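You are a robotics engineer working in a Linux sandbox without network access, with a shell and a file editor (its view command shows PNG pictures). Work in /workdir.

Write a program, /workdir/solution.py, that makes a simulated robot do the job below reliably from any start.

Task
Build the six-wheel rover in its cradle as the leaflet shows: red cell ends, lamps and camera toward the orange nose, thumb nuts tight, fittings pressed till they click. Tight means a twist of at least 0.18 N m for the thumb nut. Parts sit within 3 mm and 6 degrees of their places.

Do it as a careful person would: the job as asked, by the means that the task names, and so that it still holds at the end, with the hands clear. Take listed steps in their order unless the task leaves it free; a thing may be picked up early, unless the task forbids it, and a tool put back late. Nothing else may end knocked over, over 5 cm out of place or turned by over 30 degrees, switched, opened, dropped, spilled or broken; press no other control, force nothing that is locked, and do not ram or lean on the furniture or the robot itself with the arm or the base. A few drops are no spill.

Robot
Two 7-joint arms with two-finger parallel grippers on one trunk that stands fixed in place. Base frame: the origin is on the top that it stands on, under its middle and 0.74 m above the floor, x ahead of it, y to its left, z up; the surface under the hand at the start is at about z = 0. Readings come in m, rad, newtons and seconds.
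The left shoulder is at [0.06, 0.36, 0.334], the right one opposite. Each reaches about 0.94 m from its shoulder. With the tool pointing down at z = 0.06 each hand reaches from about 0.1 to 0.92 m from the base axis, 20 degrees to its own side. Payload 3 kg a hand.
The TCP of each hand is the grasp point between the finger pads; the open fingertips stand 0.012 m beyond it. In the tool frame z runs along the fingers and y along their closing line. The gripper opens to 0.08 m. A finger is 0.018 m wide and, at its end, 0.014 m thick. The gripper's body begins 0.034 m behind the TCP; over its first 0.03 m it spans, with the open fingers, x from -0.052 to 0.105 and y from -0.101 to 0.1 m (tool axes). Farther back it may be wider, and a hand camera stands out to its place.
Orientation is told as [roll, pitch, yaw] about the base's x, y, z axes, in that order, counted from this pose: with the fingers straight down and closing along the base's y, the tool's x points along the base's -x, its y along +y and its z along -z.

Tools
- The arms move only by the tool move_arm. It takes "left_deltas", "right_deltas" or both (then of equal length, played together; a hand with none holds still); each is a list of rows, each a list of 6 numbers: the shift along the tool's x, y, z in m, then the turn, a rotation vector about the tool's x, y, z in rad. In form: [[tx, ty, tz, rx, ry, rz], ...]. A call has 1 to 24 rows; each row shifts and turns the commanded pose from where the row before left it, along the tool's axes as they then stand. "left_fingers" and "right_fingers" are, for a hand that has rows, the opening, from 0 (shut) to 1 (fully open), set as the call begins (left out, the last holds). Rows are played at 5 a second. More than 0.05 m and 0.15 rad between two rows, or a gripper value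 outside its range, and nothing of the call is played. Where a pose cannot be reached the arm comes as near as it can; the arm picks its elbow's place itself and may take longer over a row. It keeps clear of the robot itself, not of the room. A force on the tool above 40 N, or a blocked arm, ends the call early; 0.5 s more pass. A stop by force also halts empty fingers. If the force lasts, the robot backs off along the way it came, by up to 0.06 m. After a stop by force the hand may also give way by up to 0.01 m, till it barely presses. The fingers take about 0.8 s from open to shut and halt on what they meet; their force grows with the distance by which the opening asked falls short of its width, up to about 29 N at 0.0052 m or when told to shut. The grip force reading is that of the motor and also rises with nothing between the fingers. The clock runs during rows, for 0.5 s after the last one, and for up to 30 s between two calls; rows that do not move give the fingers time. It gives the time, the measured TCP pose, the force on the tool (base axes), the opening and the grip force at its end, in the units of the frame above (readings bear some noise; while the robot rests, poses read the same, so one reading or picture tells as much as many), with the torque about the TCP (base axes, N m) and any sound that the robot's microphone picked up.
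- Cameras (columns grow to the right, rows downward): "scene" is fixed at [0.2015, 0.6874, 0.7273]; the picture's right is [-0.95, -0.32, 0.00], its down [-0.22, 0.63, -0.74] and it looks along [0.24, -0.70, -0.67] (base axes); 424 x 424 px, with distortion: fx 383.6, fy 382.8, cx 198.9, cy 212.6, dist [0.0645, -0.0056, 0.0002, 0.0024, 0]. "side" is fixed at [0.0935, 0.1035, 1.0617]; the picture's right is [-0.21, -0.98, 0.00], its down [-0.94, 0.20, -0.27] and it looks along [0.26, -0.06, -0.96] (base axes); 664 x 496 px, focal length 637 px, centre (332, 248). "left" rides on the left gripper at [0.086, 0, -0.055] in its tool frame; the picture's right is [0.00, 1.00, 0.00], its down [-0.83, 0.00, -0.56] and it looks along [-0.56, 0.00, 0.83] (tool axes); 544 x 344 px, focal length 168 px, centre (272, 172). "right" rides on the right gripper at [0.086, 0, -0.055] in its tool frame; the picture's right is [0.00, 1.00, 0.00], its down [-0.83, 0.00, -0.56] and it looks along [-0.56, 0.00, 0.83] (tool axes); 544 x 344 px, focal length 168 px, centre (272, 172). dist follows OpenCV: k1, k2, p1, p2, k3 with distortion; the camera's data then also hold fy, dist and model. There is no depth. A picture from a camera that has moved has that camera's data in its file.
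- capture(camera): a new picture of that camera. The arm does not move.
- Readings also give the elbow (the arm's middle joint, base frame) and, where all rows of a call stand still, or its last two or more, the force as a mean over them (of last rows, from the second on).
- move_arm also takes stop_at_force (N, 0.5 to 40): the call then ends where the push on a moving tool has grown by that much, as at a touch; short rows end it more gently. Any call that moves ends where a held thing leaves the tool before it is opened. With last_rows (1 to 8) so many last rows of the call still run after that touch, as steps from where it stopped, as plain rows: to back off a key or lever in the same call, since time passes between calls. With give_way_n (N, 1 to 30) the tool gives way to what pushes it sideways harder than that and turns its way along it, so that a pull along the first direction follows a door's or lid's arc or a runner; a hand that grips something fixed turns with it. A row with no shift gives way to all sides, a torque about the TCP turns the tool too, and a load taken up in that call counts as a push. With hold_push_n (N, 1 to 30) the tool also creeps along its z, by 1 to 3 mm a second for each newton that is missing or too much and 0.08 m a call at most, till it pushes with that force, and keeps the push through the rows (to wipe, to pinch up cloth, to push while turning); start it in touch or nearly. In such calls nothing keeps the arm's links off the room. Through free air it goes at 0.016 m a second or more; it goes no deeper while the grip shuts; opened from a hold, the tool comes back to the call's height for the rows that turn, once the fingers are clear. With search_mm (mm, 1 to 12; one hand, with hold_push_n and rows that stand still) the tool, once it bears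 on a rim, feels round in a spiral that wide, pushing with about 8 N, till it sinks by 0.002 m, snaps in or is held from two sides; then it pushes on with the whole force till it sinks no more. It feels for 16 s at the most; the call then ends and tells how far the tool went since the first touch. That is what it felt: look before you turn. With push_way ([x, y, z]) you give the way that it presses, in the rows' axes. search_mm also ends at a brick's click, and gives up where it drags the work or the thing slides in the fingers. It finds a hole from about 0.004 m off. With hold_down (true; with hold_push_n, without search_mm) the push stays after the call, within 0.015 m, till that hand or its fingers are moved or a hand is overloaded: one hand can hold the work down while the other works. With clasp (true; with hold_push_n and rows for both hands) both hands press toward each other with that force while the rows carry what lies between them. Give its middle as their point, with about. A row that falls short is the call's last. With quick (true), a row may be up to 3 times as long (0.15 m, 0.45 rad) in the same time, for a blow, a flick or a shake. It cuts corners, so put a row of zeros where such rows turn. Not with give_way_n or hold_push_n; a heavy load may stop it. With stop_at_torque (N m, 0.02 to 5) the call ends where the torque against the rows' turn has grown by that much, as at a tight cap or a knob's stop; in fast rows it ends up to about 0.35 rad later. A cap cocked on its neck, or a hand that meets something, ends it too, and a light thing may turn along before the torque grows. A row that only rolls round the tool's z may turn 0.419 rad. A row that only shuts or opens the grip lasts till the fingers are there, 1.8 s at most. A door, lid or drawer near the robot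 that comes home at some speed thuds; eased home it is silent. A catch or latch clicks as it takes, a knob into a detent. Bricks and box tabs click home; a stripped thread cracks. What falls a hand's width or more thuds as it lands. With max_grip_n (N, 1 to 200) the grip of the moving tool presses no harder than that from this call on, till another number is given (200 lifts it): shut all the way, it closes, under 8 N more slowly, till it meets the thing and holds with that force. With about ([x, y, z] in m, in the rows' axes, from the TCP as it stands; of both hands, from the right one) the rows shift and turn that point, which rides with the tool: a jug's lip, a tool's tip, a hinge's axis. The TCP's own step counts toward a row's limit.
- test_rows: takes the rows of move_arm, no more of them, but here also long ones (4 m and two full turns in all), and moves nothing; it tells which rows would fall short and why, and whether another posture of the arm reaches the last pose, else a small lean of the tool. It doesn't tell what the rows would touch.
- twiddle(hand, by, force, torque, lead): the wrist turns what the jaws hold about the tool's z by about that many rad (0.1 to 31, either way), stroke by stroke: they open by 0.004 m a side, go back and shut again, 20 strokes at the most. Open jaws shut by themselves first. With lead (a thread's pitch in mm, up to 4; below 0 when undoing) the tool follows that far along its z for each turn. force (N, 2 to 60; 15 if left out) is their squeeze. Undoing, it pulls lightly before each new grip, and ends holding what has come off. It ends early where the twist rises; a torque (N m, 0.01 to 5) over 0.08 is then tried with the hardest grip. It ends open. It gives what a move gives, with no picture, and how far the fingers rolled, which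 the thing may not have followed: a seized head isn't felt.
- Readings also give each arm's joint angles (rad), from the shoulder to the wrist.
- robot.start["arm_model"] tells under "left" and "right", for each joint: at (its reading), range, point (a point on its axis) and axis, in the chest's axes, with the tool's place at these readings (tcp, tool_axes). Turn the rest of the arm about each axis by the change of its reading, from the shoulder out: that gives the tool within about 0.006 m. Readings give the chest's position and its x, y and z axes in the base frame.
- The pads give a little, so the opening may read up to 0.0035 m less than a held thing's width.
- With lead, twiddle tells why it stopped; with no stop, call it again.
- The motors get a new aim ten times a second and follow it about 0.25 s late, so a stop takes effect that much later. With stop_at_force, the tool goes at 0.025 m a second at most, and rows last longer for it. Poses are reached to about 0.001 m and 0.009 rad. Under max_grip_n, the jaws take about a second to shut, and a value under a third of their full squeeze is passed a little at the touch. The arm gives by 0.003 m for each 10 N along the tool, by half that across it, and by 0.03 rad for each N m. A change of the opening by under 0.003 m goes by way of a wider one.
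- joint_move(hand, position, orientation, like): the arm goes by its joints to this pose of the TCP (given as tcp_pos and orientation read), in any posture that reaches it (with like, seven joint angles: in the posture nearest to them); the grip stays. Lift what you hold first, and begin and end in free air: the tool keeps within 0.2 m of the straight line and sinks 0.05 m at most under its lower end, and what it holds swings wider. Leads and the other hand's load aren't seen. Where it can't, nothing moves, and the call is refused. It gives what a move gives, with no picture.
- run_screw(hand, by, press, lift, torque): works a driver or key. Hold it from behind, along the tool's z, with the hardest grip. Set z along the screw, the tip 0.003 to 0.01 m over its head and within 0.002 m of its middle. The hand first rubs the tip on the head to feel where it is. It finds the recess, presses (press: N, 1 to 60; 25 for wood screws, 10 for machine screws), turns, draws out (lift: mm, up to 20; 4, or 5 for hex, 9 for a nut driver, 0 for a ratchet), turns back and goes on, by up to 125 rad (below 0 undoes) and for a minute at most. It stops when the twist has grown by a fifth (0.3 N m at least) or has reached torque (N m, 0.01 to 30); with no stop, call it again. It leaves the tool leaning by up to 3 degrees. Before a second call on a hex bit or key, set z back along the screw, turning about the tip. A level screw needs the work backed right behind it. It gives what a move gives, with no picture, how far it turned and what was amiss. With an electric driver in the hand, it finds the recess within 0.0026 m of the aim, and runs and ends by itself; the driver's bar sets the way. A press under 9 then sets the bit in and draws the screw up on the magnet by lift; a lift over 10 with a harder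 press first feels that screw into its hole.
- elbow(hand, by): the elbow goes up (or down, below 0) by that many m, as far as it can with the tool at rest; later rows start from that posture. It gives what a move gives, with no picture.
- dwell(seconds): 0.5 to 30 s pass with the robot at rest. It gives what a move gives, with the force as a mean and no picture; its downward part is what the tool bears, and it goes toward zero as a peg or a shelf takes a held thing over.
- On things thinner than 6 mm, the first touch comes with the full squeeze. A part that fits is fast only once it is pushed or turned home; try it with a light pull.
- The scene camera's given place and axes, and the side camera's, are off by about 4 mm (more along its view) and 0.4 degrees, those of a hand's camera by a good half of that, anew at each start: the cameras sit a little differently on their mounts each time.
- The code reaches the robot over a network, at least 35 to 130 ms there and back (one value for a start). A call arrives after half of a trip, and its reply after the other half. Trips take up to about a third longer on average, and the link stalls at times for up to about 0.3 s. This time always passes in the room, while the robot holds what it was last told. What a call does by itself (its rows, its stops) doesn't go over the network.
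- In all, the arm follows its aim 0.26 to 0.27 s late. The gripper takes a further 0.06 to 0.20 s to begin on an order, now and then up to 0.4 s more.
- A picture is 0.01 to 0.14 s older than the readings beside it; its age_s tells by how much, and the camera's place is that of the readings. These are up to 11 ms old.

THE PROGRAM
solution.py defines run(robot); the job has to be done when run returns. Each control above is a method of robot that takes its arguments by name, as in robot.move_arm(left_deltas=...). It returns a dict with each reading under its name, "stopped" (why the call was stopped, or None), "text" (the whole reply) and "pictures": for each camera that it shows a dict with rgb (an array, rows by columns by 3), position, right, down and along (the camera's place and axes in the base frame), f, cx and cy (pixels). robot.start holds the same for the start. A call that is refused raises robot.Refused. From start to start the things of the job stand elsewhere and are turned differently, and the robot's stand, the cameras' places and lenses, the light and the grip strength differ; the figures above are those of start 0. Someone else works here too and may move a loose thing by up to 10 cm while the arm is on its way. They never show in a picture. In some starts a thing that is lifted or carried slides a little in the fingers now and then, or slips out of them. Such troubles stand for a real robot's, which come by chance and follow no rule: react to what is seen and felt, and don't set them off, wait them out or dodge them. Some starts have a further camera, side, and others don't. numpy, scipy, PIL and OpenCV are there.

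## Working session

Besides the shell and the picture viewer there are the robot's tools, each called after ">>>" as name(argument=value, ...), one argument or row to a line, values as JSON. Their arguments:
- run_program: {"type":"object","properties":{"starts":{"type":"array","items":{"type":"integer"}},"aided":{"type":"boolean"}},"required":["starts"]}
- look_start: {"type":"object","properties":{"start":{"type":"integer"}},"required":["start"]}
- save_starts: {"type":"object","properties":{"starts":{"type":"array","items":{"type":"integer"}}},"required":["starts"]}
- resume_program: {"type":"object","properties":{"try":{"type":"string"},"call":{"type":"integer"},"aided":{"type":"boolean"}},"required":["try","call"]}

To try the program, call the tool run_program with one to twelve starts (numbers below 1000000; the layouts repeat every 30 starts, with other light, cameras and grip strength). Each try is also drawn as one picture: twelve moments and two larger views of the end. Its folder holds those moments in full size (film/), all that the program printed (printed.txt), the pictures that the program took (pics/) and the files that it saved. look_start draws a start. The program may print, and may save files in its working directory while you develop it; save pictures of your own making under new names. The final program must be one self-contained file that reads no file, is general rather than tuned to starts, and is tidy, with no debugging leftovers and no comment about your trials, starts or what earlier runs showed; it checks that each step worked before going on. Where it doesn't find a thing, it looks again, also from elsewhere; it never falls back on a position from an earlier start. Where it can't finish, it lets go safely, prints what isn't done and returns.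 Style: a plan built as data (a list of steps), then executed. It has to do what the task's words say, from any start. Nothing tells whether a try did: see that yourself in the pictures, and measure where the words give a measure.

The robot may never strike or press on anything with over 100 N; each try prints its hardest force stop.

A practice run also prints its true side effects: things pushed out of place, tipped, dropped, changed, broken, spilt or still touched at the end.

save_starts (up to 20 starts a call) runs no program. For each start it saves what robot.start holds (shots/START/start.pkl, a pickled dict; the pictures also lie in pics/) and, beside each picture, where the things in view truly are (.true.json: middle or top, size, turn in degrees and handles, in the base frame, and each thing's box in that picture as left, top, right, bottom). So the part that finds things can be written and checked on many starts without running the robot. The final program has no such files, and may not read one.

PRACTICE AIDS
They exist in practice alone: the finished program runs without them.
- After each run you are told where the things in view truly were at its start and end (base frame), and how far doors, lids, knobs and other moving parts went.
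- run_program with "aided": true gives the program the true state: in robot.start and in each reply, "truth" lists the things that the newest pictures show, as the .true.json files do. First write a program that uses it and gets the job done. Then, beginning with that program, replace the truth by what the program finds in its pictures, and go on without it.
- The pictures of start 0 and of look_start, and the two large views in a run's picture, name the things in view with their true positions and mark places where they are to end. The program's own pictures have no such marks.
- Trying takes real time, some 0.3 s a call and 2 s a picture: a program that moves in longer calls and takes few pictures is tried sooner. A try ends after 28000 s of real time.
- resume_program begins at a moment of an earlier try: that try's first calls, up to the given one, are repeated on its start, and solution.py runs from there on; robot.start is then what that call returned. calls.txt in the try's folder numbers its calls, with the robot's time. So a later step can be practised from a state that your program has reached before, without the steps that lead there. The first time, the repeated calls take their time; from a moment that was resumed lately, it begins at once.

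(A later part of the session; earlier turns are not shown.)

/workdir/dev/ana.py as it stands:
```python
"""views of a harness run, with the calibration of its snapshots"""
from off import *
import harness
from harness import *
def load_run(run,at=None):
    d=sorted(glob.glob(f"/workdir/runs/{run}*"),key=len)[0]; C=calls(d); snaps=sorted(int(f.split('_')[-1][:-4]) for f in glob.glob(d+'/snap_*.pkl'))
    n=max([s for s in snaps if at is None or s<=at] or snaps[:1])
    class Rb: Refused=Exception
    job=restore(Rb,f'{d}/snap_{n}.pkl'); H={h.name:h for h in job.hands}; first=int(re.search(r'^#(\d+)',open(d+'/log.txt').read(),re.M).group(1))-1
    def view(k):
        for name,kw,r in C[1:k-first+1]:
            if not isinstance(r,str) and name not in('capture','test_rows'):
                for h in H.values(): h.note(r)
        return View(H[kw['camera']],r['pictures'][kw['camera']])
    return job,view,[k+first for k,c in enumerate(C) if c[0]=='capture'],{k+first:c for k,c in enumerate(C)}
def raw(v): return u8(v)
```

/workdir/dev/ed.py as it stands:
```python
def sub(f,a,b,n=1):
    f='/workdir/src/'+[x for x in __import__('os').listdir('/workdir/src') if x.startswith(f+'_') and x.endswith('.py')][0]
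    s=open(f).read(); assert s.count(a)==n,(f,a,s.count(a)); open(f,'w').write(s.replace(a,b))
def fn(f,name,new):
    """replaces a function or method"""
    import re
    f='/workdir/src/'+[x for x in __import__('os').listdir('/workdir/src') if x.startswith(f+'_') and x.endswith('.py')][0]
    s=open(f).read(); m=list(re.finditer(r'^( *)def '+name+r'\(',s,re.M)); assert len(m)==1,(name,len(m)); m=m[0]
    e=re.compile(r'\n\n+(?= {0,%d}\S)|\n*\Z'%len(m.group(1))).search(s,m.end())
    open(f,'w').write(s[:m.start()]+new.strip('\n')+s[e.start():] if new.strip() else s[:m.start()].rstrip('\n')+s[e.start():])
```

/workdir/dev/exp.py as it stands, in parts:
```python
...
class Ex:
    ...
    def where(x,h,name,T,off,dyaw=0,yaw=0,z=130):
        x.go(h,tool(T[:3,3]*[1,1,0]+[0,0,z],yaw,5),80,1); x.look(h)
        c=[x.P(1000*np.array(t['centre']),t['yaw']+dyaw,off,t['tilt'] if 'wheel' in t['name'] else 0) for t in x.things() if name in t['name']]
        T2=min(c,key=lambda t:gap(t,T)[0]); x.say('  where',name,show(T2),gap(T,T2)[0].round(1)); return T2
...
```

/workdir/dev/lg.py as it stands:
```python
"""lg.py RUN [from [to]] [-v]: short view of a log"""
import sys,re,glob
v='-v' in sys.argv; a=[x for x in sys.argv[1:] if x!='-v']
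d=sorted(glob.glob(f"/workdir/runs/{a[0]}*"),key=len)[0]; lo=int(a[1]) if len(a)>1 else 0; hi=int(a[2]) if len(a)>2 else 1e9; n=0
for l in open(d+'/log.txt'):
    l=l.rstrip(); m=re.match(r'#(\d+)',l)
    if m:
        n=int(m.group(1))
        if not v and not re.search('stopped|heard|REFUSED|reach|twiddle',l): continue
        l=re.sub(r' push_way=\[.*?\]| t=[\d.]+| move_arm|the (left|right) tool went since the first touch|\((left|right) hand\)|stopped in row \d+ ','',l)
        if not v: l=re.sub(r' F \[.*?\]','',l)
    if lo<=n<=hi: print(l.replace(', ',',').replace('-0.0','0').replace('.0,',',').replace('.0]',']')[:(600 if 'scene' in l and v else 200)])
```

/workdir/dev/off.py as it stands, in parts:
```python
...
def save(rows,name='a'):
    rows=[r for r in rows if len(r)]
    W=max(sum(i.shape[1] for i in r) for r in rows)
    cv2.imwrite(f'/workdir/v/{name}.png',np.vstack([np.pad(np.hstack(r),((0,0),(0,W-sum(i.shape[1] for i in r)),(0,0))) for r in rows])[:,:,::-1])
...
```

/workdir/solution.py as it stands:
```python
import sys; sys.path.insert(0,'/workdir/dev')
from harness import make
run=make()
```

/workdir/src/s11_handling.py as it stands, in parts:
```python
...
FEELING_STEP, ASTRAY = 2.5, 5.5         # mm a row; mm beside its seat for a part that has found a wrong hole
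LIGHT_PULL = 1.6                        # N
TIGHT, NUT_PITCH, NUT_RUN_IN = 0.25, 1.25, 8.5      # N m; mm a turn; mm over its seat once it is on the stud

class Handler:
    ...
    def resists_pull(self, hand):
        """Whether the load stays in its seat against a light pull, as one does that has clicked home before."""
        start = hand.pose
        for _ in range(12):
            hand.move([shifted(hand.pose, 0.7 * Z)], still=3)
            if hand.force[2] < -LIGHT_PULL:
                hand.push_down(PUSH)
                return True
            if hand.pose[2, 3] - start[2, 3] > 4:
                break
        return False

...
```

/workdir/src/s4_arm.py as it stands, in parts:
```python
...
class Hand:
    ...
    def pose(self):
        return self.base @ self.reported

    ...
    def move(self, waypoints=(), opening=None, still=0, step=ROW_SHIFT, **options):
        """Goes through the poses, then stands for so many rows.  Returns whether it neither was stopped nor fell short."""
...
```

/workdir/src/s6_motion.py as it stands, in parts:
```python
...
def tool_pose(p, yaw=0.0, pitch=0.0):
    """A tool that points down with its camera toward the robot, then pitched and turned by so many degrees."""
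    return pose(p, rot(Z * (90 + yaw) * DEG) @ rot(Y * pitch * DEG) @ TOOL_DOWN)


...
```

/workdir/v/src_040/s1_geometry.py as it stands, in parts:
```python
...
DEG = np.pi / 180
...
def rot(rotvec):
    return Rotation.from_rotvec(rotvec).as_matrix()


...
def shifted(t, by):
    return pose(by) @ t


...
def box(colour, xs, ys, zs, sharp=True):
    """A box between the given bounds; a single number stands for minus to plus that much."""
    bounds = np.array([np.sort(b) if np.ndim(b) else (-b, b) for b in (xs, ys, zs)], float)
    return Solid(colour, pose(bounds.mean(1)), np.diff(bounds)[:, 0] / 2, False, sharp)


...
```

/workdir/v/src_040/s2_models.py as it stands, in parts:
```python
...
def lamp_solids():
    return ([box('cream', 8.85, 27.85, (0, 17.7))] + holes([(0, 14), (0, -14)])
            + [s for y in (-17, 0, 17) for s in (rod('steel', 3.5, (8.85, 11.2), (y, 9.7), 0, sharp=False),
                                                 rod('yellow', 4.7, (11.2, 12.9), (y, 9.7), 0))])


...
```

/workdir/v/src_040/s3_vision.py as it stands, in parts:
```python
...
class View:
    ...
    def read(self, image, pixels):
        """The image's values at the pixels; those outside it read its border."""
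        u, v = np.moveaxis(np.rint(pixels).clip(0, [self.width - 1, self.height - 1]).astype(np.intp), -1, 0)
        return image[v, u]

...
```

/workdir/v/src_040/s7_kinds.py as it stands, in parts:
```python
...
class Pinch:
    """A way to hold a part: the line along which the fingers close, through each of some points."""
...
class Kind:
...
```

```bash
cd /workdir; python dev/lg.py 041_start49 219 238 -v | grep -v "  fit" | cut -c1-190; ls runs/041_start49 | grep -v snap; ls runs/041_start49/film; python - <<'E'
from PIL import Image
print(Image.open('/workdir/runs/041_start49/film.png').size)
E
```

```text
#219 right=4 -> [286,70.3,51.6] F [-1.7,-5.6,16.5] op 56.9
  rel [-2.  -4.6 -0.4] F [-1.7 -5.2 16.5]
#220 right=4 -> [286,70.4,51.7] F [-1.5,-5.4,14.5] op 56.9
  rel [-2.1 -4.6 -0.3] F [-1.4 -5.1 14.7]
#221 right=4 -> [286,70.3,51.7] F [0.2,-0.3,10.7] op 56.9
  rel [-2.  -4.6 -0.3] F [ 0.4 -0.4 10.8]
#222 right=4 -> [286,70.3,51.7] F [0.9,-1.5,10.7] op 56.9
  rel [-2.  -4.6 -0.3] F [ 0.6 -0.6 10.6]
#223 right=4 -> [286.1,70.4,51.8] F [-0.7,-2.6,8.7] op 56.9
  rel [-2.1 -4.5 -0.2] F [-0.5 -3.3  8.9]
#224 right=4 -> [286.1,70.3,51.9] F [-1.4,-0.4,6.5] op 56.9
  rel [-2.  -4.5 -0.1] F [-1.5  0.1  6.5]
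#225 right=4 -> [286.1,70.3,51.9] F [-1.7,-0.1,6.5] op 56.9
  rel [-2.  -4.5 -0.1] F [-1.5 -0.1  6.1]
#226 right=4 -> [286.1,70.4,51.9] F [1.4,-0.9,4.4] op 56.9
  rel [-2.1 -4.5 -0.1] F [-0.4 -1.1  3.8]
#227 right=4 -> [286.1,70.4,52.1] F [1.1,-0.1,1.3] op 56.9
  rel [-2.1 -4.5  0.1] F [0.3 0.2 1.1]
#228 right=4 -> [286.1,70.4,52.1] F [0.4,-0.1,0.4] op 56.9
  rel [-2.1 -4.5  0.1] F [ 0.1 -0.3  0.8]
#229 right=4 -> [286.2,70.2,53.1] F [0,-0.1,0.5] op 56.9
  rel [-1.9 -4.4  1.1] F [ 0.1 -0.1 -0.2]
!! pull test False
#230 right=1 stop_at_force=16.0 -> [286.1,69.8,73.8] F [0.1,-0.5,0.4] op 56.9
> offer right c=0.44 tilt 9 w=56.8 g=[0,24,16] at [-69,-35,36] up [0. 0. 1.]
#231 right=1 stop_at_force=8.0 -> [290.3,68.8,98.1] F [0.1,0.9,-0.5] op 56.9
#232 pic 69 right
#233 right=1 stop_at_force=8.0 -> [292.1,68.6,73.5] F [0,0.4,-0.9] op 56.9
#234 pic 70 right
> insert from [ 0.   0.5 21.7]
#235 right=11 stop_at_force=7.0 -> [291.2,68.2,62.8] F [0.1,-0.4,0.8] op 56.9 : force
  rel [ 0.4 -0.4 11. ] F [ 0.1 -0.4  0.8]
#236 right=5 hold_push_n=20.0 search_mm=4 -> [288.9,69.8,54.2] F [0.3,-0.5,2.4] op 56.9 : [0026,0.0014,0084] | heard: snap | : it sank and bears again,or is held from two sides; the commande
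  rel [-1.2 -2.7  2.4] F [-1.  -0.8  7.8]
#237 right=1 f=0.935 -> [288.7,69.7,54.1] F [-0.3,-0.7,0.7] op 74.8
#238 right=2 stop_at_force=8.0 -> [286,69,98.6] F [-0.9,-0.8,-0.3] op 74.8
calls.pkl
calls.txt
film
film.png
log.txt
pics
printed.txt
solution.py
00_0s.png
01_34s.png
02_98s.png
03_155s.png
04_214s.png
05_298s.png
06_412s.png
07_566s.png
08_785s.png
09_1023s.png
10_1207s.png
11_1352s.png
(1280, 1000)
```

View /workdir/runs/041_start49/film.png

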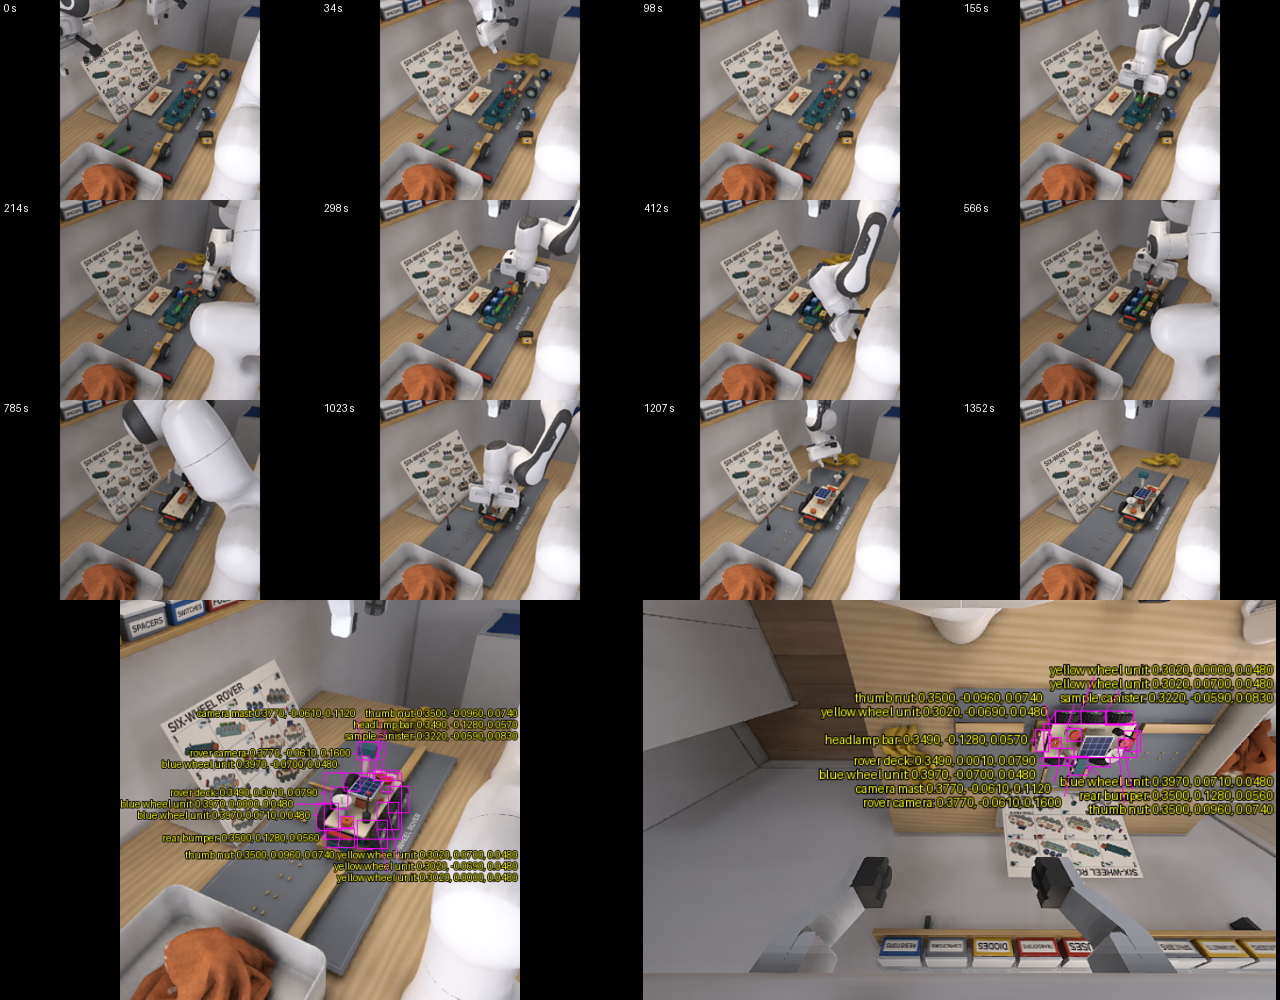

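```bash
cd /workdir; cat > dev/ends.py <<'E'
"""ends.py RUN: the last hand picture of each try, cropped about the rover"""
import sys,glob,json,numpy as np
from PIL import Image,ImageDraw
rows=[]
for d in sorted(glob.glob(f'/workdir/runs/{sys.argv[1]}_*')):
    ps=sorted(glob.glob(d+'/pics/*.png'),key=lambda p:int(p.split('/')[-1].split('_')[0]))[-3:]
    ims=[]
    for p in ps:
        im=Image.open(p).convert('RGB'); w,h=im.size
        ims.append(im.crop((w//2-85,h//2-105,w//2+85,h//2+35)).resize((425,350),Image.LANCZOS))
    row=Image.new('RGB',(425*3,350))
    for k,im in enumerate(ims): row.paste(im,(425*k,0))
    ImageDraw.Draw(row).text((4,4),d.split('/')[-1],fill=(255,255,0)); rows.append(row)
out=Image.new('RGB',(425*3,350*len(rows)))
for k,r in enumerate(rows): out.paste(r,(0,350*k))
out.save('/workdir/v/a.png')
E
ls runs/041_start49/pics | tail -4; python dev/ends.py 041
```

```text
736_left.json
736_left.png
738_left.json
738_left.png
```

View /workdir/v/a.png

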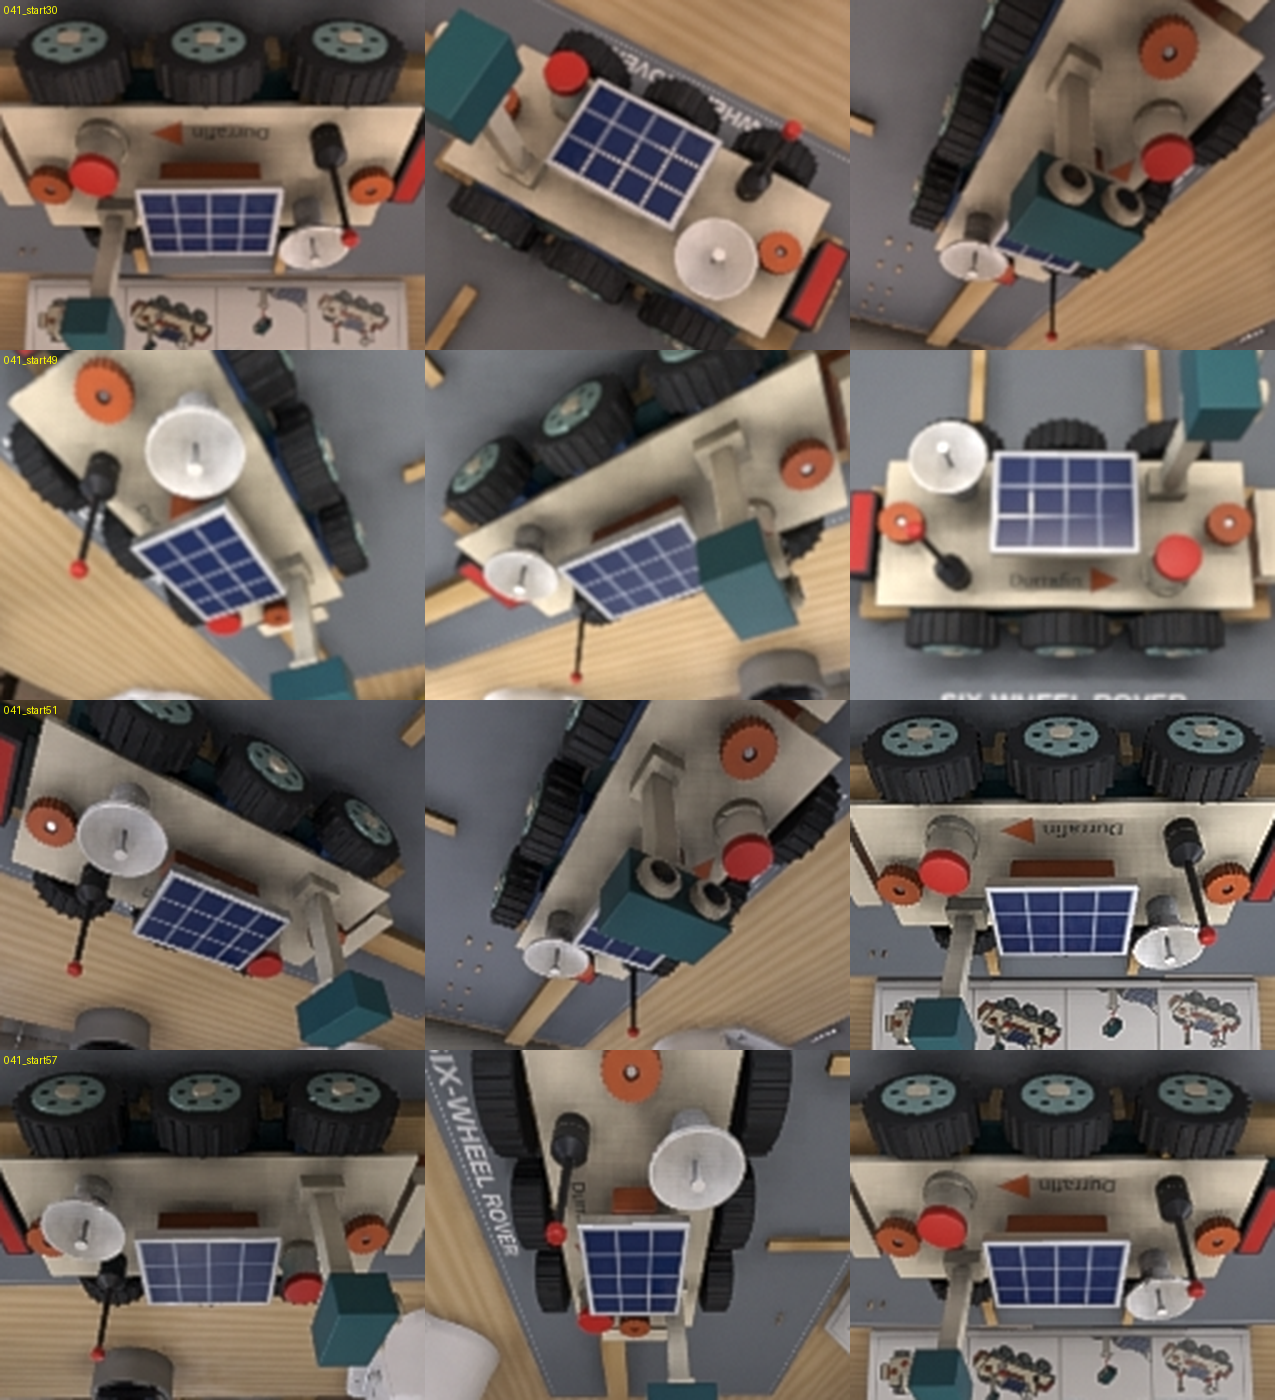

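```bash
cd /workdir; python dev/lg.py 041_start30 224 262 -v | grep -v "  fit" | cut -c1-170 | grep -v "pic \|route" | head -48; python dev/lg.py 041_start57 512 533 -v | grep -v "  fit" | cut -c1-200 | grep -v "pic \|route"
```

```text
#224 right=1 f=0.45 -> [554.1,281.3,124.3] F [-0.7,-0.3,1.1] op 36.0
#225 joint_move  -> [552.2,294.3,106.3] F [0.6,-1.1,-1] op 36.0
#227 right=2 stop_at_force=5.0 -> [552.4,295.3,80.3] F [-0.3,-0.1,0.3] op 36.0 : force
#228 right=1 f=0.45 -> [552.3,295.3,80.5] F [-0.5,0.1,-0.4] op 36.0
#229 right=2 stop_at_force=8.0 -> [552.9,292.2,106] F [-0.2,-1.3,0] op 36.0
!! In step 4,yellow wheel at x = 0 mm: the fingers did not get down to the yellow wheel.
== #229 step 4,yellow wheel at x = 0 mm cpu 55
#230 joint_move  -> [506.7,288.5,107.4] F [0.1,0.3,0.5] op 36.0
#232 joint_move  -> [553.9,282,124.8] F [-0.7,0,-0.2] op 36.0
  guess yellow wheel [-287,217,26] up [-0.45  0.3   0.84] m 0.87 s 0.78 lead 493
> take yellow wheel left c=3.25 tilt 33 w=56.8 g=[0,30,16] at [-284,208,12] up [-0.45  0.3   0.84]
#234 left=1 f=0.81 -> [240.5,360.1,563.5] F [0.3,0.2,1.2] op 64.8
#235 joint_move  -> [498.5,-120.8,519.6] F [0.1,-0.4,0.1] op 36.0
#236 joint_move  -> [239.4,-359.7,563.7] F [-0.1,0.1,-0.4] op 36.0
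!! In step 4,yellow wheel at x = 0 mm: there is no free way for the left hand.
== #236 step 4,yellow wheel at x = 0 mm cpu 56
#237 joint_move  -> [576.9,305.6,123.3] F [0.8,-0.8,0.3] op 64.8
#239 joint_move  -> [569.6,404,144.4] F [-0.5,0.3,0.5] op 64.8
#240 joint_move  -> [560.1,298.5,125.1] F [-0.2,-0.3,-0.1] op 64.8
  guess yellow wheel [-287,217,25] up [-0.44  0.31  0.84] m 1.00 s 0.81 lead 463
> take yellow wheel right c=2.36 tilt 25 w=18.0 g=[-2,26,48] at [-285,208,12] up [-0.44  0.31  0.84]
#242 right=1 f=0.45 -> [240,-359.5,563.7] F [0.4,-1,0.3] op 36.0
#243 joint_move  -> [240.3,360,563.8] F [0.8,1.1,-0.2] op 64.8
#244 joint_move  -> [581,160.8,317.3] F [0.1,0.2,-0.5] op 36.0
#245 joint_move  -> [581,271.2,137.7] F [-0.6,0.3,0.4] op 36.0
#246 right=1 stop_at_force=8.0 -> [581.3,270.2,105] F [0.3,-1.4,0] op 36.0
#248 right=2 stop_at_force=5.0 -> [580.6,271.5,79.4] F [-0.5,0.1,-0.1] op 36.0 : force
#249 right=1 f=0.45 -> [580.7,271.6,79.8] F [-0.1,0.1,-1.3] op 36.0
#250 right=2 stop_at_force=8.0 -> [580.3,269.9,104.5] F [0.8,-0.1,-0.2] op 36.0
!! In step 4,yellow wheel at x = 0 mm: the fingers did not get down to the yellow wheel.
== #250 step 4,yellow wheel at x = 0 mm cpu 56
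#251 right=2 -> [580.7,269.9,138.9] F [-0.1,1.1,0] op 36.0
#252 joint_move  -> [552.8,287,124.1] F [-0.3,-0.2,-0.3] op 36.0
#254 joint_move  -> [544.1,286.4,123.5] F [-0.5,-0.1,0] op 36.0
  guess yellow wheel [-287,217,25] up [-0.44  0.32  0.84] m 0.94 s 0.71 lead 332
> take yellow wheel left c=3.16 tilt 32 w=56.8 g=[0,30,16] at [-285,208,12] up [-0.44  0.32  0.84]
#256 left=1 f=0.81 -> [240.7,359.8,563.7] F [0.7,-0.1,0.7] op 64.8
#257 joint_move  -> [499.3,-91.4,565] F [-0.2,-0.5,0.1] op 36.0
#258 joint_move  -> [240.3,-359.9,563.5] F [-0.3,0.4,0.1] op 36.0
!! In step 4,yellow wheel at x = 0 mm: there is no free way for the left hand.
== #258 step 4,yellow wheel at x = 0 mm cpu 57
#259 joint_move  -> [577.3,268.5,122.9] F [-0.1,0.3,0.3] op 64.8
#261 joint_move  -> [555.7,280.6,124] F [-0.1,0.4,-0.6] op 64.8
  guess yellow wheel [-287,217,26] up [-0.45  0.3   0.84] m 1.00 s 0.81 lead 509
> take yellow wheel right c=4.29 tilt 28 w=18.0 g=[-35,26,17] at [-285,208,12] up [-0.45  0.3   0.84]
#512 left=2 -> [224,170.2,95] F [0.2,0.9,-0.6] op 77.9
  guess thumb nut [-281,-99,17] up [01  0.    1.  ] m 0.78 s 0.99 lead 13
> take thumb nut left c=1.01 tilt 1 w=24.4 g=[0,0,20] at [-281,-99,10] up [ 0.01 -0.    1.  ]
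#514 left=1 f=0.53 -> [224.3,170.6,95] F [-0.5,-0.6,0.7] op 42.9
#515 left=2 -> [224.3,170.5,116.5] F [0.3,1.1,0] op 42.9
#516 joint_move  -> [200.1,123.9,94.7] F [-0.1,0.1,-0.2] op 42.9
#517 left=3 -> [206.8,155.1,82.2] F [-0.7,-0.6,0.2] op 42.9 left hand out of reach,approached as far as the arm can: row 2 (row 2: joint 4 at its end (1 is at the shoulder); short by 0.003 m and 0.0 r
#518 left=1 stop_at_force=8.0 -> [201.1,122.9,94.7] F [-0.5,-0.1,0.1] op 42.9
!! In step 7,thumb nut at x = 96 mm: the left hand did not arrive (left hand out of reach,approached as far as the arm can: row 2 (row 2: joint 4 at its end (1 is at the shoulder); short by 0.003 m an
== #518 step 7,thumb nut at x = 96 mm cpu 86
#519 joint_move  -> [231.1,132.1,92.7] F [-0.3,0.5,-0.4] op 42.9
#520 left=1 -> [230.6,130.8,74.1] F [-0.2,0.1,-0.4] op 42.9
#522 left=1 -> [231.2,130,92.6] F [0.4,-0.4,0.4] op 42.9
#523 joint_move  -> [223.4,169.6,116.8] F [0.2,-0.2,0.5] op 42.9
#524 left=2 -> [223.6,169.8,94.6] F [-0.1,-0.2,-0.7] op 42.9
  guess thumb nut [-281,-99,17] up [01  0.01  1.  ] m 0.72 s 0.95 lead 26
> take thumb nut left c=1.02 tilt 1 w=24.4 g=[0,0,20] at [-281,-99,10] up [-0.   01  1.  ]
#526 left=1 f=0.53 -> [223.6,170,94.5] F [0.2,-0.9,0.3] op 42.9
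#527 left=2 -> [223.7,169.5,116.1] F [0.1,0.3,0.6] op 42.9
#528 joint_move REFUSED it found no way there; nothing moved
#529 left=10 -> [233.8,149.9,90.2] F [-0.2,0,0.4] op 42.9
#530 left=2 -> [233.9,150.2,90.7] F [0.1,-1.1,0.2] op 42.9 left hand out of reach,approached as far as the arm can: row 1 (row 1: joint 4,7 at its end (1 is at the shoulder); short by 0.016 m and 0.01
#531 left=1 stop_at_force=8.0 -> [233.8,149,89.4] F [-0.3,-0.1,0.5] op 42.9
!! In step 7,thumb nut at x = 96 mm: the left hand did not arrive (left hand out of reach,approached as far as the arm can: row 1 (row 1: joint 4,7 at its end (1 is at the shoulder); short by 0.016 m 
== #531 step 7,thumb nut at x = 96 mm cpu 87
#532 joint_move  -> [341.1,138.3,306.4] F [0.1,-0.3,-0.3] op 42.9
#533 joint_move  -> [240.7,359.9,564.3] F [-0.2,0.1,0.5] op 42.9
```

```bash
cd /workdir; cat > dev/e11.py <<'E'
from ed import *
sub('s11',"hand.move([shifted(hand.pose, 0.7 * Z)], still=3)","hand.move([shifted(hand.pose, (0.7 + GIVE * max(hand.force[2], 0)) * Z)], still=3)")
sub('s11',"LIGHT_PULL = 1.6                        # N\n","LIGHT_PULL, GIVE = 1.6, 0.25            # N; mm that the arm has given for each N that it still pushes with\n")
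sub('s11',"        for _ in range(12):\n            hand.move([shifted(hand.pose, (0.7","        for _ in range(15):\n            hand.move([shifted(hand.pose, (0.7")
E
cd dev; python e11.py; cd ..; export OMP_NUM_THREADS=1; (python dev/plan.py q $(seq 0 2 29) > v/pl_a.txt 2>&1 &) ; (python dev/plan.py q $(seq 1 2 29) > v/pl_b.txt 2>&1 &); cat src/s1_geometry.py | head -130
```

```text
import contextlib
import functools
import heapq
import itertools
from dataclasses import dataclass

import cv2
import numpy as np
from scipy import linalg, ndimage
from scipy.spatial.transform import Rotation

# ======================================================================================
# Geometry.  Lengths are in mm, angles in rad, poses are 4 x 4 matrices.
# ======================================================================================

X, Y, Z = np.eye(3)
DEG = np.pi / 180
TOOL_DOWN = np.diag([-1.0, 1.0, -1.0])


def unit(v):
    v = np.asarray(v, float)
    return v / np.maximum(np.linalg.norm(v, axis=-1, keepdims=True), 1e-12)


def rot(rotvec):
    return Rotation.from_rotvec(rotvec).as_matrix()


def rotvec(matrix):
    return Rotation.from_matrix(matrix).as_rotvec()


def pose(p=(0, 0, 0), r=np.eye(3)):
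    p, r = np.asarray(p, float), np.asarray(r, float)
    out = np.zeros(np.broadcast_shapes(p.shape[:-1], r.shape[:-2]) + (4, 4))
    out[..., :3, :3], out[..., :3, 3], out[..., 3, 3] = r, p, 1
    return out


def inv(t):
    r = np.swapaxes(t[..., :3, :3], -1, -2)
    return pose(-(r @ t[..., :3, 3:])[..., 0], r)


def apply(t, points):
    return points @ np.swapaxes(t[..., :3, :3], -1, -2) + (t[:3, 3] if t.ndim == 2 else t[..., None, :3, 3])


def shifted(t, by):
    return pose(by) @ t


def twist(x):
    """The small motion given by a shift x[:3] and a rotation vector x[3:]."""
    return pose(x[..., :3], rot(x[..., 3:]))


def untwist(t):
    return np.concatenate([t[..., :3, 3], rotvec(t[..., :3, :3])], -1)


def gap(a, b):
    """Distance and angle between two poses."""
    x = untwist(inv(a) @ b)
    return np.linalg.norm(x[..., :3], axis=-1), np.linalg.norm(x[..., 3:], axis=-1)


def between(a, b, fractions):
    """Poses on the straight way from a to b."""
    f = np.asarray(fractions, float)[:, None]
    turn = rotvec(a[:3, :3].T @ b[:3, :3])
    return pose(a[:3, 3] + f * (b[:3, 3] - a[:3, 3]), a[:3, :3] @ rot(f * turn))


def frame(z, y_hint):
    """Axes whose z is as given and whose y is as near to the hint as it can be."""
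    z = unit(z)
    x = unit(np.cross(y_hint, z))
    return np.stack([x, np.cross(z, x), z], -1)


def sphere_points(n):
    k = np.arange(n) + 0.5
    z, a = 1 - 2 * k / n, k * np.pi * (3 - 5 ** 0.5)
    return np.stack([np.sqrt(1 - z * z) * np.cos(a), np.sqrt(1 - z * z) * np.sin(a), z], -1)


def ring(angles):
    return np.stack([np.cos(angles), np.sin(angles), np.zeros_like(angles)], -1)


@dataclass
class Solid:
    """A box (size: half edges) or a cone about its z (size: lower radius, upper radius, half length)."""
    colour: str
    place: np.ndarray
    size: np.ndarray
    is_round: bool = False
    sharp: bool = True      # its outline is exact enough to measure by

    def planes(self):
        a, b, h = self.size
        if self.is_round:
            n = ring(np.arange(16) * np.pi / 8) + Z * (a - b) / (2 * h)
            d = np.r_[h, h, (a + b) / 2 / np.linalg.norm(n, axis=1)]
            n = np.r_[[Z, -Z], unit(n)]
        else:
            n, d = np.tile([Z, -Z, X, -X, Y, -Y], (3, 1)), np.tile([h, h, a, a, b, b], 3)
        n = n @ self.place[:3, :3].T
        return n, d + n @ self.place[:3, 3]

    def outline(self, eye, step):
        """Points and tangents on its edges, and on the contour seen from eye."""
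        a, b, h = self.size
        lines, points, tangents = [], [], []
        if self.is_round:
            for r, z in ((a, -h), (b, h)):
                angles = np.linspace(0, 2 * np.pi, max(8, round(2 * np.pi * r / step)), endpoint=False)
                points.append(r * ring(angles) + z * Z)
                tangents.append(ring(angles + np.pi / 2))
            e = apply(inv(self.place), eye)
            cos = ((a + b) / 2 + (b - a) / (2 * h) * e[2]) / max(np.hypot(e[0], e[1]), 1e-6)
            for u in ring(np.arctan2(e[1], e[0]) + np.array([-1, 1]) * np.arccos(np.clip(cos, -1, 1))):
                lines.append((a * u - h * Z, b * u + h * Z))
        else:
            corners = np.array(list(itertools.product((-a, a), (-b, b), (-h, h))))
            lines = [(corners[i], corners[i | bit]) for i in range(8) for bit in (1, 2, 4) if not i & bit]
        for p, q in lines:
            length = np.linalg.norm(q - p)
```

```bash
cd /workdir; cat dev/build.py; python dev/build.py v/sol_b.py; wc v/sol_b.py; awk 'length>140' v/sol_b.py | wc -l; grep -n "#" v/sol_b.py | grep -v "# ====" | grep -i "start\|trial\|run \|seen in\|earlier\|debug\|todo\|tried" | cut -c1-170; python - <<'E'
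import ast,re,collections
s=open('/workdir/v/sol_b.py').read(); t=ast.parse(s)
names=[]
for n in ast.walk(t):
    if isinstance(n,(ast.FunctionDef,ast.ClassDef)): names.append(n.name)
for n in t.body:
    if isinstance(n,ast.Assign):
        for x in ast.walk(n):
            if isinstance(x,ast.Name) and isinstance(x.ctx,ast.Store): names.append(x.id)
    if isinstance(n,(ast.Import,ast.ImportFrom)): names+= [a.asname or a.name for a in n.names]
for n in ast.walk(t):
    if isinstance(n,ast.Attribute) and isinstance(n.ctx,ast.Store): names.append(n.attr)
print('unused:',sorted({n for n in names if len(re.findall(r'\b'+re.escape(n)+r'\b',s))<2 and not n.startswith('__')}))
for f in ast.walk(t):
    if isinstance(f,ast.FunctionDef):
        used={x.id for x in ast.walk(f) if isinstance(x,ast.Name) and isinstance(x.ctx,ast.Load)}
        st={x.id for x in ast.walk(f) if isinstance(x,ast.Name) and isinstance(x.ctx,ast.Store)}|{a.arg for a in f.args.args}
        u=[x for x in st-used if x not in('_','self')]
        if u: print(f.name,u)
E
```

```text
"""build.py [out]: the self-contained program"""
import glob,re,sys
fs=sorted(glob.glob('/workdir/src/s*.py'),key=lambda f:int(re.search(r'/s(\d+)_',f).group(1)))
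head=open('/workdir/src/head.txt').read()
body='\n\n\n'.join('\n'.join(l for l in open(f).read().split('\n') if '# SECTION' not in l).strip('\n') for f in fs)
open(sys.argv[1] if len(sys.argv)>1 else '/workdir/solution.py','w').write(head+body+'\n')
  2592  16811 140594 v/sol_b.py
10
unused: ['run']
samples ['row']
```

```bash
cd /workdir; awk 'length>140 {print FILENAME":"FNR": "$0}' src/s*.py; grep -hn "print(" v/sol_b.py; sleep 200; cat v/pl_a.txt v/pl_b.txt | cut -c1-330
```

```text
src/s10_planning.py:14: PUSHING_TURNS = np.array([pose(r=rot(axis * lean * DEG)) @ tool_pose((0, 0, 0), yaw) for lean, count in ((0, 1), (17, 6), (33, 10), (47, 12))
src/s10_planning.py:85:     return pose(np.outer(depth - turns[0][:, 2] @ kind.balance, Z), turns[0]), np.where(falls_back, TIPPING_COST, np.inf) if tip else 0 * depth
src/s10_planning.py:97:         lowest = np.minimum((upward @ np.array([(x, 0, PAD_TIP) for x in (-9, 9)]).T).min(1) - np.abs(upward[:, 1]) * (turned.widths / 2 + 20),
src/s2_models.py:60:     solids += [box('stand', LEAFLET_HALF_WIDTH, (LEAFLET_FOOT, 398), (0, 4), sharp=False), box('stand', 140, (300, 380), (4, 150), sharp=False),
src/s4_arm.py:65:         upright = rot(np.cross(tools[:, :3, 2], -Z) / np.sinc(np.arccos(-tools[:, 2, 2].clip(-0.99, 1)) / np.pi)[:, None]) @ tools[:, :3, :3]
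src/s7_kinds.py:142:     pinches = [Pinch(X, [(0, 0, 14), (0, -6, 14), (0, -11, 14), (0, 4, 14)]), Pinch(Y, tread, 0.1, 0.3), Pinch(Z, [(0, -2, 12), (10, -2, 12), (-10, -2, 12)], 0.1, np.inf)]
src/s7_kinds.py:144:     return Kind(f'{colour} wheel', wheel_solids(colour), [*upright, *leaning, -Y, Y], pinches, rarity=0, axle=11.3 * Z, balance=(0, 24, 11.3))
src/s7_kinds.py:155: LAMP_BAR = Kind('lamp bar', lamp_solids(), SIDES[:4], [Pinch(Y, [(0, 0, 10), (0, 0, 14)]), Pinch(X, [(0, 0, 10), (0, 8.5, 10), (0, -8.5, 10)], 0.3),
src/s7_kinds.py:156:                                                        Pinch(Y, [(4, 0, 13), (-4, 0, 13)], 0.3, np.inf), Pinch(Z, [(0, 0, 9)], 0.2, np.inf)], bearing=1)
src/s7_kinds.py:158: NUT = Kind('thumb nut', nut_solids(), [Z, X, -Z], [Pinch(Y, [(0, 0, 9), (0, 0, 11.3), (0, 0, 6.5)])], (Z, 24), fastening='screw', balance=(0, 0, 8))
628:        print(note, f'{trouble}.')
2568:                print(f'Done: {step}.')
2582:            print(f'Not done: {step}.')
2591:        print(f'Giving up: {trouble}.')
0 0100100010000000000 21s
 2 cell 51s [yellow wheel r [214, 296] c=0.4 t9 w=34 s11]  put [131, 95] t0 [mast l [500, -130] c=0.2 t0 w=11 s182] SHOVE cell l [230, 414]->[231, 342] c=1.3 t47  put [503, -196] t0 [ r [231, 342] c=0.5 t12 w=18 s20] fit 0.1 t10
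 2 yellow wheel 3s [ l [655, 371] c=6.0 t30 w=18 s182]  put [149, 38] t35 [ r [149, 38] c=3.9 t35 w=18 s35]  put [131, -151] t55 [ l [131, -151] c=0.9 t25 w=18 s32] fit 0.5 t20
 2 lamp bar 2s [ r [194, 206] c=4.8 t0 w=56 s19]  put [173, 155] t0 [ r [173, 155] c=3.8 t20 w=56 s21] TIP put [131, -139] t49 [ l [131, -139] c=0.1 t0 w=56 s18] fit 0.0 t0
2 1200001212000000000 70s
 4 lamp bar 10s SHOVE lamp bar r [563, -202]->[575, -222] c=0.9 t17 [ l [575, -222] c=0.4 t10 w=56 s182] fit 0.1 t10
4 0200010011000000000 26s
6 0000010000001000000 14s
 8 yellow wheel 12s SHOVE yellow wheel r [230, 393]->[249, 418] c=1.9 t33 [ r [249, 418] c=1.1 t8 w=18 s8] fit 0.4 t0
8 0002201200001000000 30s
 10 blue wheel 3s [ r [148, -38] c=5.4 t47 w=18 s95]  put [134, -63] t50 [ l [134, -63] c=2.8 t20 w=18 s25]  put [188, -51] t25 [ r [188, -51] c=0.9 t25 w=18 s66] fit 0.5 t20
 10 thumb nut 8s SHOVE thumb nut r [358, 364]->[356, 292] c=0.8 t33 [ r [356, 292] c=0.3 t0 w=24 s92] fit 0.0 t0
10 0200200210001000000 25s
12 1101000100000000000 19s
 1 yellow wheel 15s SHOVE yellow wheel r [243, 376]->[231, 350] c=1.7 t33 [ r [231, 350] c=0.6 t21 w=34 s21] fit 0.3 t20
1 0100000100000000000 33s
 3 thumb nut 10s SHOVE thumb nut l [362, 313]->[379, 268] c=0.4 t33 [ r [379, 268] c=0.0 t1 w=24 s119] fit 0.0 t0
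3 0000000100001000000 20s
 5 cell 12s SHOVE cell r [375, 270]->[390, 242] c=0.8 t17 [ r [390, 242] c=0.5 t4 w=18 s145] fit 0.1 t0
5 1100000000000000000 23s
 7 blue wheel 3s [ l [141, -235] c=5.2 t46 w=18 s23]  put [143, -65] t50 [ l [143, -65] c=2.8 t20 w=18 s36]  put [140, -74] t25 [ l [140, -74] c=0.9 t25 w=18 s28] fit 0.6 t20
7 0100200111000000000 17s
 9 cell 38s [yellow wheel r [313, 398] c=0.6 t1 w=18 s22]  put [161, 155] t0 [mast l [500, -130] c=0.2 t1 w=11 s182] SHOVE cell l [198, 393]->[211, 360] c=14.6 t47  put [485, -142] t0 [yellow wheel r [222, 271] c=1.0 t13 w=57 s20]  put [149, 17] t10 [ r [211, 360] c=4.9 t40 w=18 s10] TIP put [254, 338] t29 [ r [254, 338] c=0.6 t
9 0400001010000000000 49s
 11 yellow wheel 14s SHOVE yellow wheel r [257, 376]->[242, 363] c=1.1 t17 [ r [242, 363] c=0.5 t9 w=34 s23] fit 0.2 t10
 11 thumb nut 5s SHOVE thumb nut r [350, 399]->[350, 327] c=0.6 t33 [ r [350, 327] c=0.3 t1 w=24 s73] fit 0.0 t0
11 0000010110001000000 30s
13 0000000200001000000 14s
 15 yellow wheel 9s SHOVE yellow wheel l [222, 400]->[222, 414] c=7.2 t47 [ r [222, 414] c=3.8 t52 w=34 s28]  put [131, 152] t40 [ r [131, 152] c=0.1 t0 w=34 s33] fit 0.0 t0
15 0100000200000000000 21s
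```

```bash
cd /workdir; sed -n 60,61p src/s2_models.py; cat > dev/e12.py <<'E'
from ed import *
sub('s10',"""PUSHING_TURNS = np.array([pose(r=rot(axis * lean * DEG)) @ tool_pose((0, 0, 0), yaw) for lean, count in ((0, 1), (17, 6), (33, 10), (47, 12))
""","""PUSHING_TURNS = np.array([pose(r=rot(axis * lean * DEG)) @ tool_pose((0, 0, 0), yaw)
                          for lean, count in ((0, 1), (17, 6), (33, 10), (47, 12))
""")
sub('s10',"""    return pose(np.outer(depth - turns[0][:, 2] @ kind.balance, Z), turns[0]), np.where(falls_back, TIPPING_COST, np.inf) if tip else 0 * depth
""","""    places = pose(np.outer(depth - turns[0][:, 2] @ kind.balance, Z), turns[0])
    return places, np.where(falls_back, TIPPING_COST, np.inf) if tip else 0 * depth
""")
sub('s10',"""        lowest = np.minimum((upward @ np.array([(x, 0, PAD_TIP) for x in (-9, 9)]).T).min(1) - np.abs(upward[:, 1]) * (turned.widths / 2 + 20),
                            (upward @ PALM.corners.reshape(-1, 3).T).min(1) - 3)
""","""        tips = (upward @ np.array([(x, 0, PAD_TIP) for x in (-9, 9)]).T).min(1) - np.abs(upward[:, 1]) * (turned.widths / 2 + 20)
        lowest = np.minimum(tips, (upward @ PALM.corners.reshape(-1, 3).T).min(1) - 3)
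""")
sub('s4',"""        upright = rot(np.cross(tools[:, :3, 2], -Z) / np.sinc(np.arccos(-tools[:, 2, 2].clip(-0.99, 1)) / np.pi)[:, None]) @ tools[:, :3, :3]
""","""        slope = np.arccos(-tools[:, 2, 2].clip(-0.99, 1))
        upright = rot(np.cross(tools[:, :3, 2], -Z) / np.sinc(slope / np.pi)[:, None]) @ tools[:, :3, :3]
""")
sub('s7',"""Pinch(Y, tread, 0.1, 0.3), Pinch(Z, [(0, -2, 12)""","""Pinch(Y, tread, 0.1, 0.3),
               Pinch(Z, [(0, -2, 12)""")
sub('s7',"""[*upright, *leaning, -Y, Y], pinches, rarity=0""","""[*upright, *leaning, -Y, Y], pinches,
                rarity=0""")
sub('s7',"""LAMP_BAR = Kind('lamp bar', lamp_solids(), SIDES[:4], [Pinch(Y, [(0, 0, 10), (0, 0, 14)]), Pinch(X, [(0, 0, 10), (0, 8.5, 10), (0, -8.5, 10)], 0.3),
                                                       Pinch(Y, [(4, 0, 13), (-4, 0, 13)], 0.3, np.inf), Pinch(Z, [(0, 0, 9)], 0.2, np.inf)], bearing=1)
""","""LAMP_BAR = Kind('lamp bar', lamp_solids(), SIDES[:4], [Pinch(Y, [(0, 0, 10), (0, 0, 14)]),
                                                       Pinch(X, [(0, 0, 10), (0, 8.5, 10), (0, -8.5, 10)], 0.3),
                                                       Pinch(Y, [(4, 0, 13), (-4, 0, 13)], 0.3, np.inf),
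                                                       Pinch(Z, [(0, 0, 9)], 0.2, np.inf)], bearing=1)
""")
sub('s7',"(0, 0, 6.5)])], (Z, 24), fastening='screw'","(0, 0, 6.5)])], (Z, 24),\n           fastening='screw'")
sub('s2',"(0, 4), sharp=False), box('stand', 140,","(0, 4), sharp=False),\n               box('stand', 140,")
E
cd dev; python e12.py; cd ..; sleep 100; cat v/pl_a.txt v/pl_b.txt | awk '$1>15' | cut -c1-420; pgrep -f plan.py
```

```text
    solids += [box('stand', LEAFLET_HALF_WIDTH, (LEAFLET_FOOT, 398), (0, 4), sharp=False), box('stand', 140, (300, 380), (4, 150), sharp=False),
               box('bin', (-642, -402), (-115, 195), (0, 91), sharp=False), box('cloth', (450, 630), (-35, 210), (0, 2), sharp=False)]
16 0100000000001000000 14s
 18 thumb nut 22s SHOVE thumb nut l [461, 400]->[461, 328] c=7.5 t33 [ l [461, 328] c=7.2 t39 w=24 s147] TIP put [416, 314] t19 [ r [416, 314] c=3.9 t20 w=24 s95] TIP put [191, 137] t49 [ r [191, 137] c=0.0 t0 w=24 s48] fit 0.0 t0
18 1100000010003000000 34s
17 0000201000001000000 16s
 19 bumper 12s SHOVE bumper r [261, 360]->[258, 369] c=2.8 t17 [ r [258, 369] c=2.5 t39 w=56 s20] fit 0.7 t40
19 0000000010001000000 24s
21 0100010000001000000 14s
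 23 cell 6s SHOVE cell l [415, 59]->[415, 131] c=2.3 t0 [ l [415, 131] c=2.2 t12 w=64 s149]  put [164, 15] t5 [ l [164, 15] c=0.5 t10 w=18 s42] fit 0.1 t10
23 0200000010000000000 17s
 25 thumb nut 19s SHOVE thumb nut l [556, 301]->[628, 300] c=5.9 t17 [ l [628, 300] c=5.5 t13 w=24 s178]  put [209, 100] t50 [ r [209, 100] c=4.7 t0 w=24 s66]  put [155, 112] t0 [ r [155, 112] c=3.9 t20 w=24 s14] TIP put [152, 118] t49 [ r [152, 118] c=0.0 t0 w=24 s24] fit 0.0 t0
25 0100000200004000000 31s
27 2200110010000000000 18s
26808
26811
```

```bash
cd /workdir; sleep 45; cat v/pl_a.txt v/pl_b.txt | awk '$1==20||$1==22||$1==24||$1==26||$1>=28' | cut -c1-700; ps aux | grep plan.py | head -3 | cut -c1-150
```

```text
 20 yellow wheel 34s [mast l [449, -80] c=0.2 t0 w=11 s182] SHOVE yellow wheel l [171, 424]->[196, 475] c=23.6 t47  put [390, -104] t0 [mast l [390, -104] c=0.0 t0 w=11 s182] SHOVE yellow wheel l [196, 475]->[218, 467] c=3.3 t47  put [390, -104] t0 [ l [218, 467] c=1.8 t22 w=18 s32] fit 0.6 t20
 20 canister 13s [ r [138, 38] c=3.2 t15 w=25 s14]  put [135, 139] t0 [ r [135, 139] c=2.8 t0 w=25 s26]  put [135, 139] t0 [ r [135, 139] c=2.8 t0 w=25 s26]  put [135, 139] t0 [ r [135, 139] c=2.8 t0 w=25 s26]  put [135, 139] t0 [ r [135, 139] c=2.8 t0 w=25 s26]  put [135, 139] t0 [ r [135, 139] c=2.8 t0 w=25 s26]  put [135, 139] t0 [ r [135, 139] c=2.8 t0 w=25 s26]  put [135, 139] t0 FAILED
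20 0100001200001900000 61s
 22 canister 0s TROUBLE missing FAILED
22 0100000010000900000 11s
24 0010200100001000000 17s
 29 yellow wheel 2s [canister l [210, -230] c=0.0 t1 w=25 s29]  put [153, -124] t0 [lamp bar l [161, -277] c=3.0 t46 w=18 s11] TIP put [144, -31] t39 [ l [318, 112] c=1.0 t33 w=18 s79] fit 0.6 t20
29 0010021210001000000 18s
agent    26977  0.0  0.0   4320  2664 ?        S    12:51   0:00 grep plan.py
```

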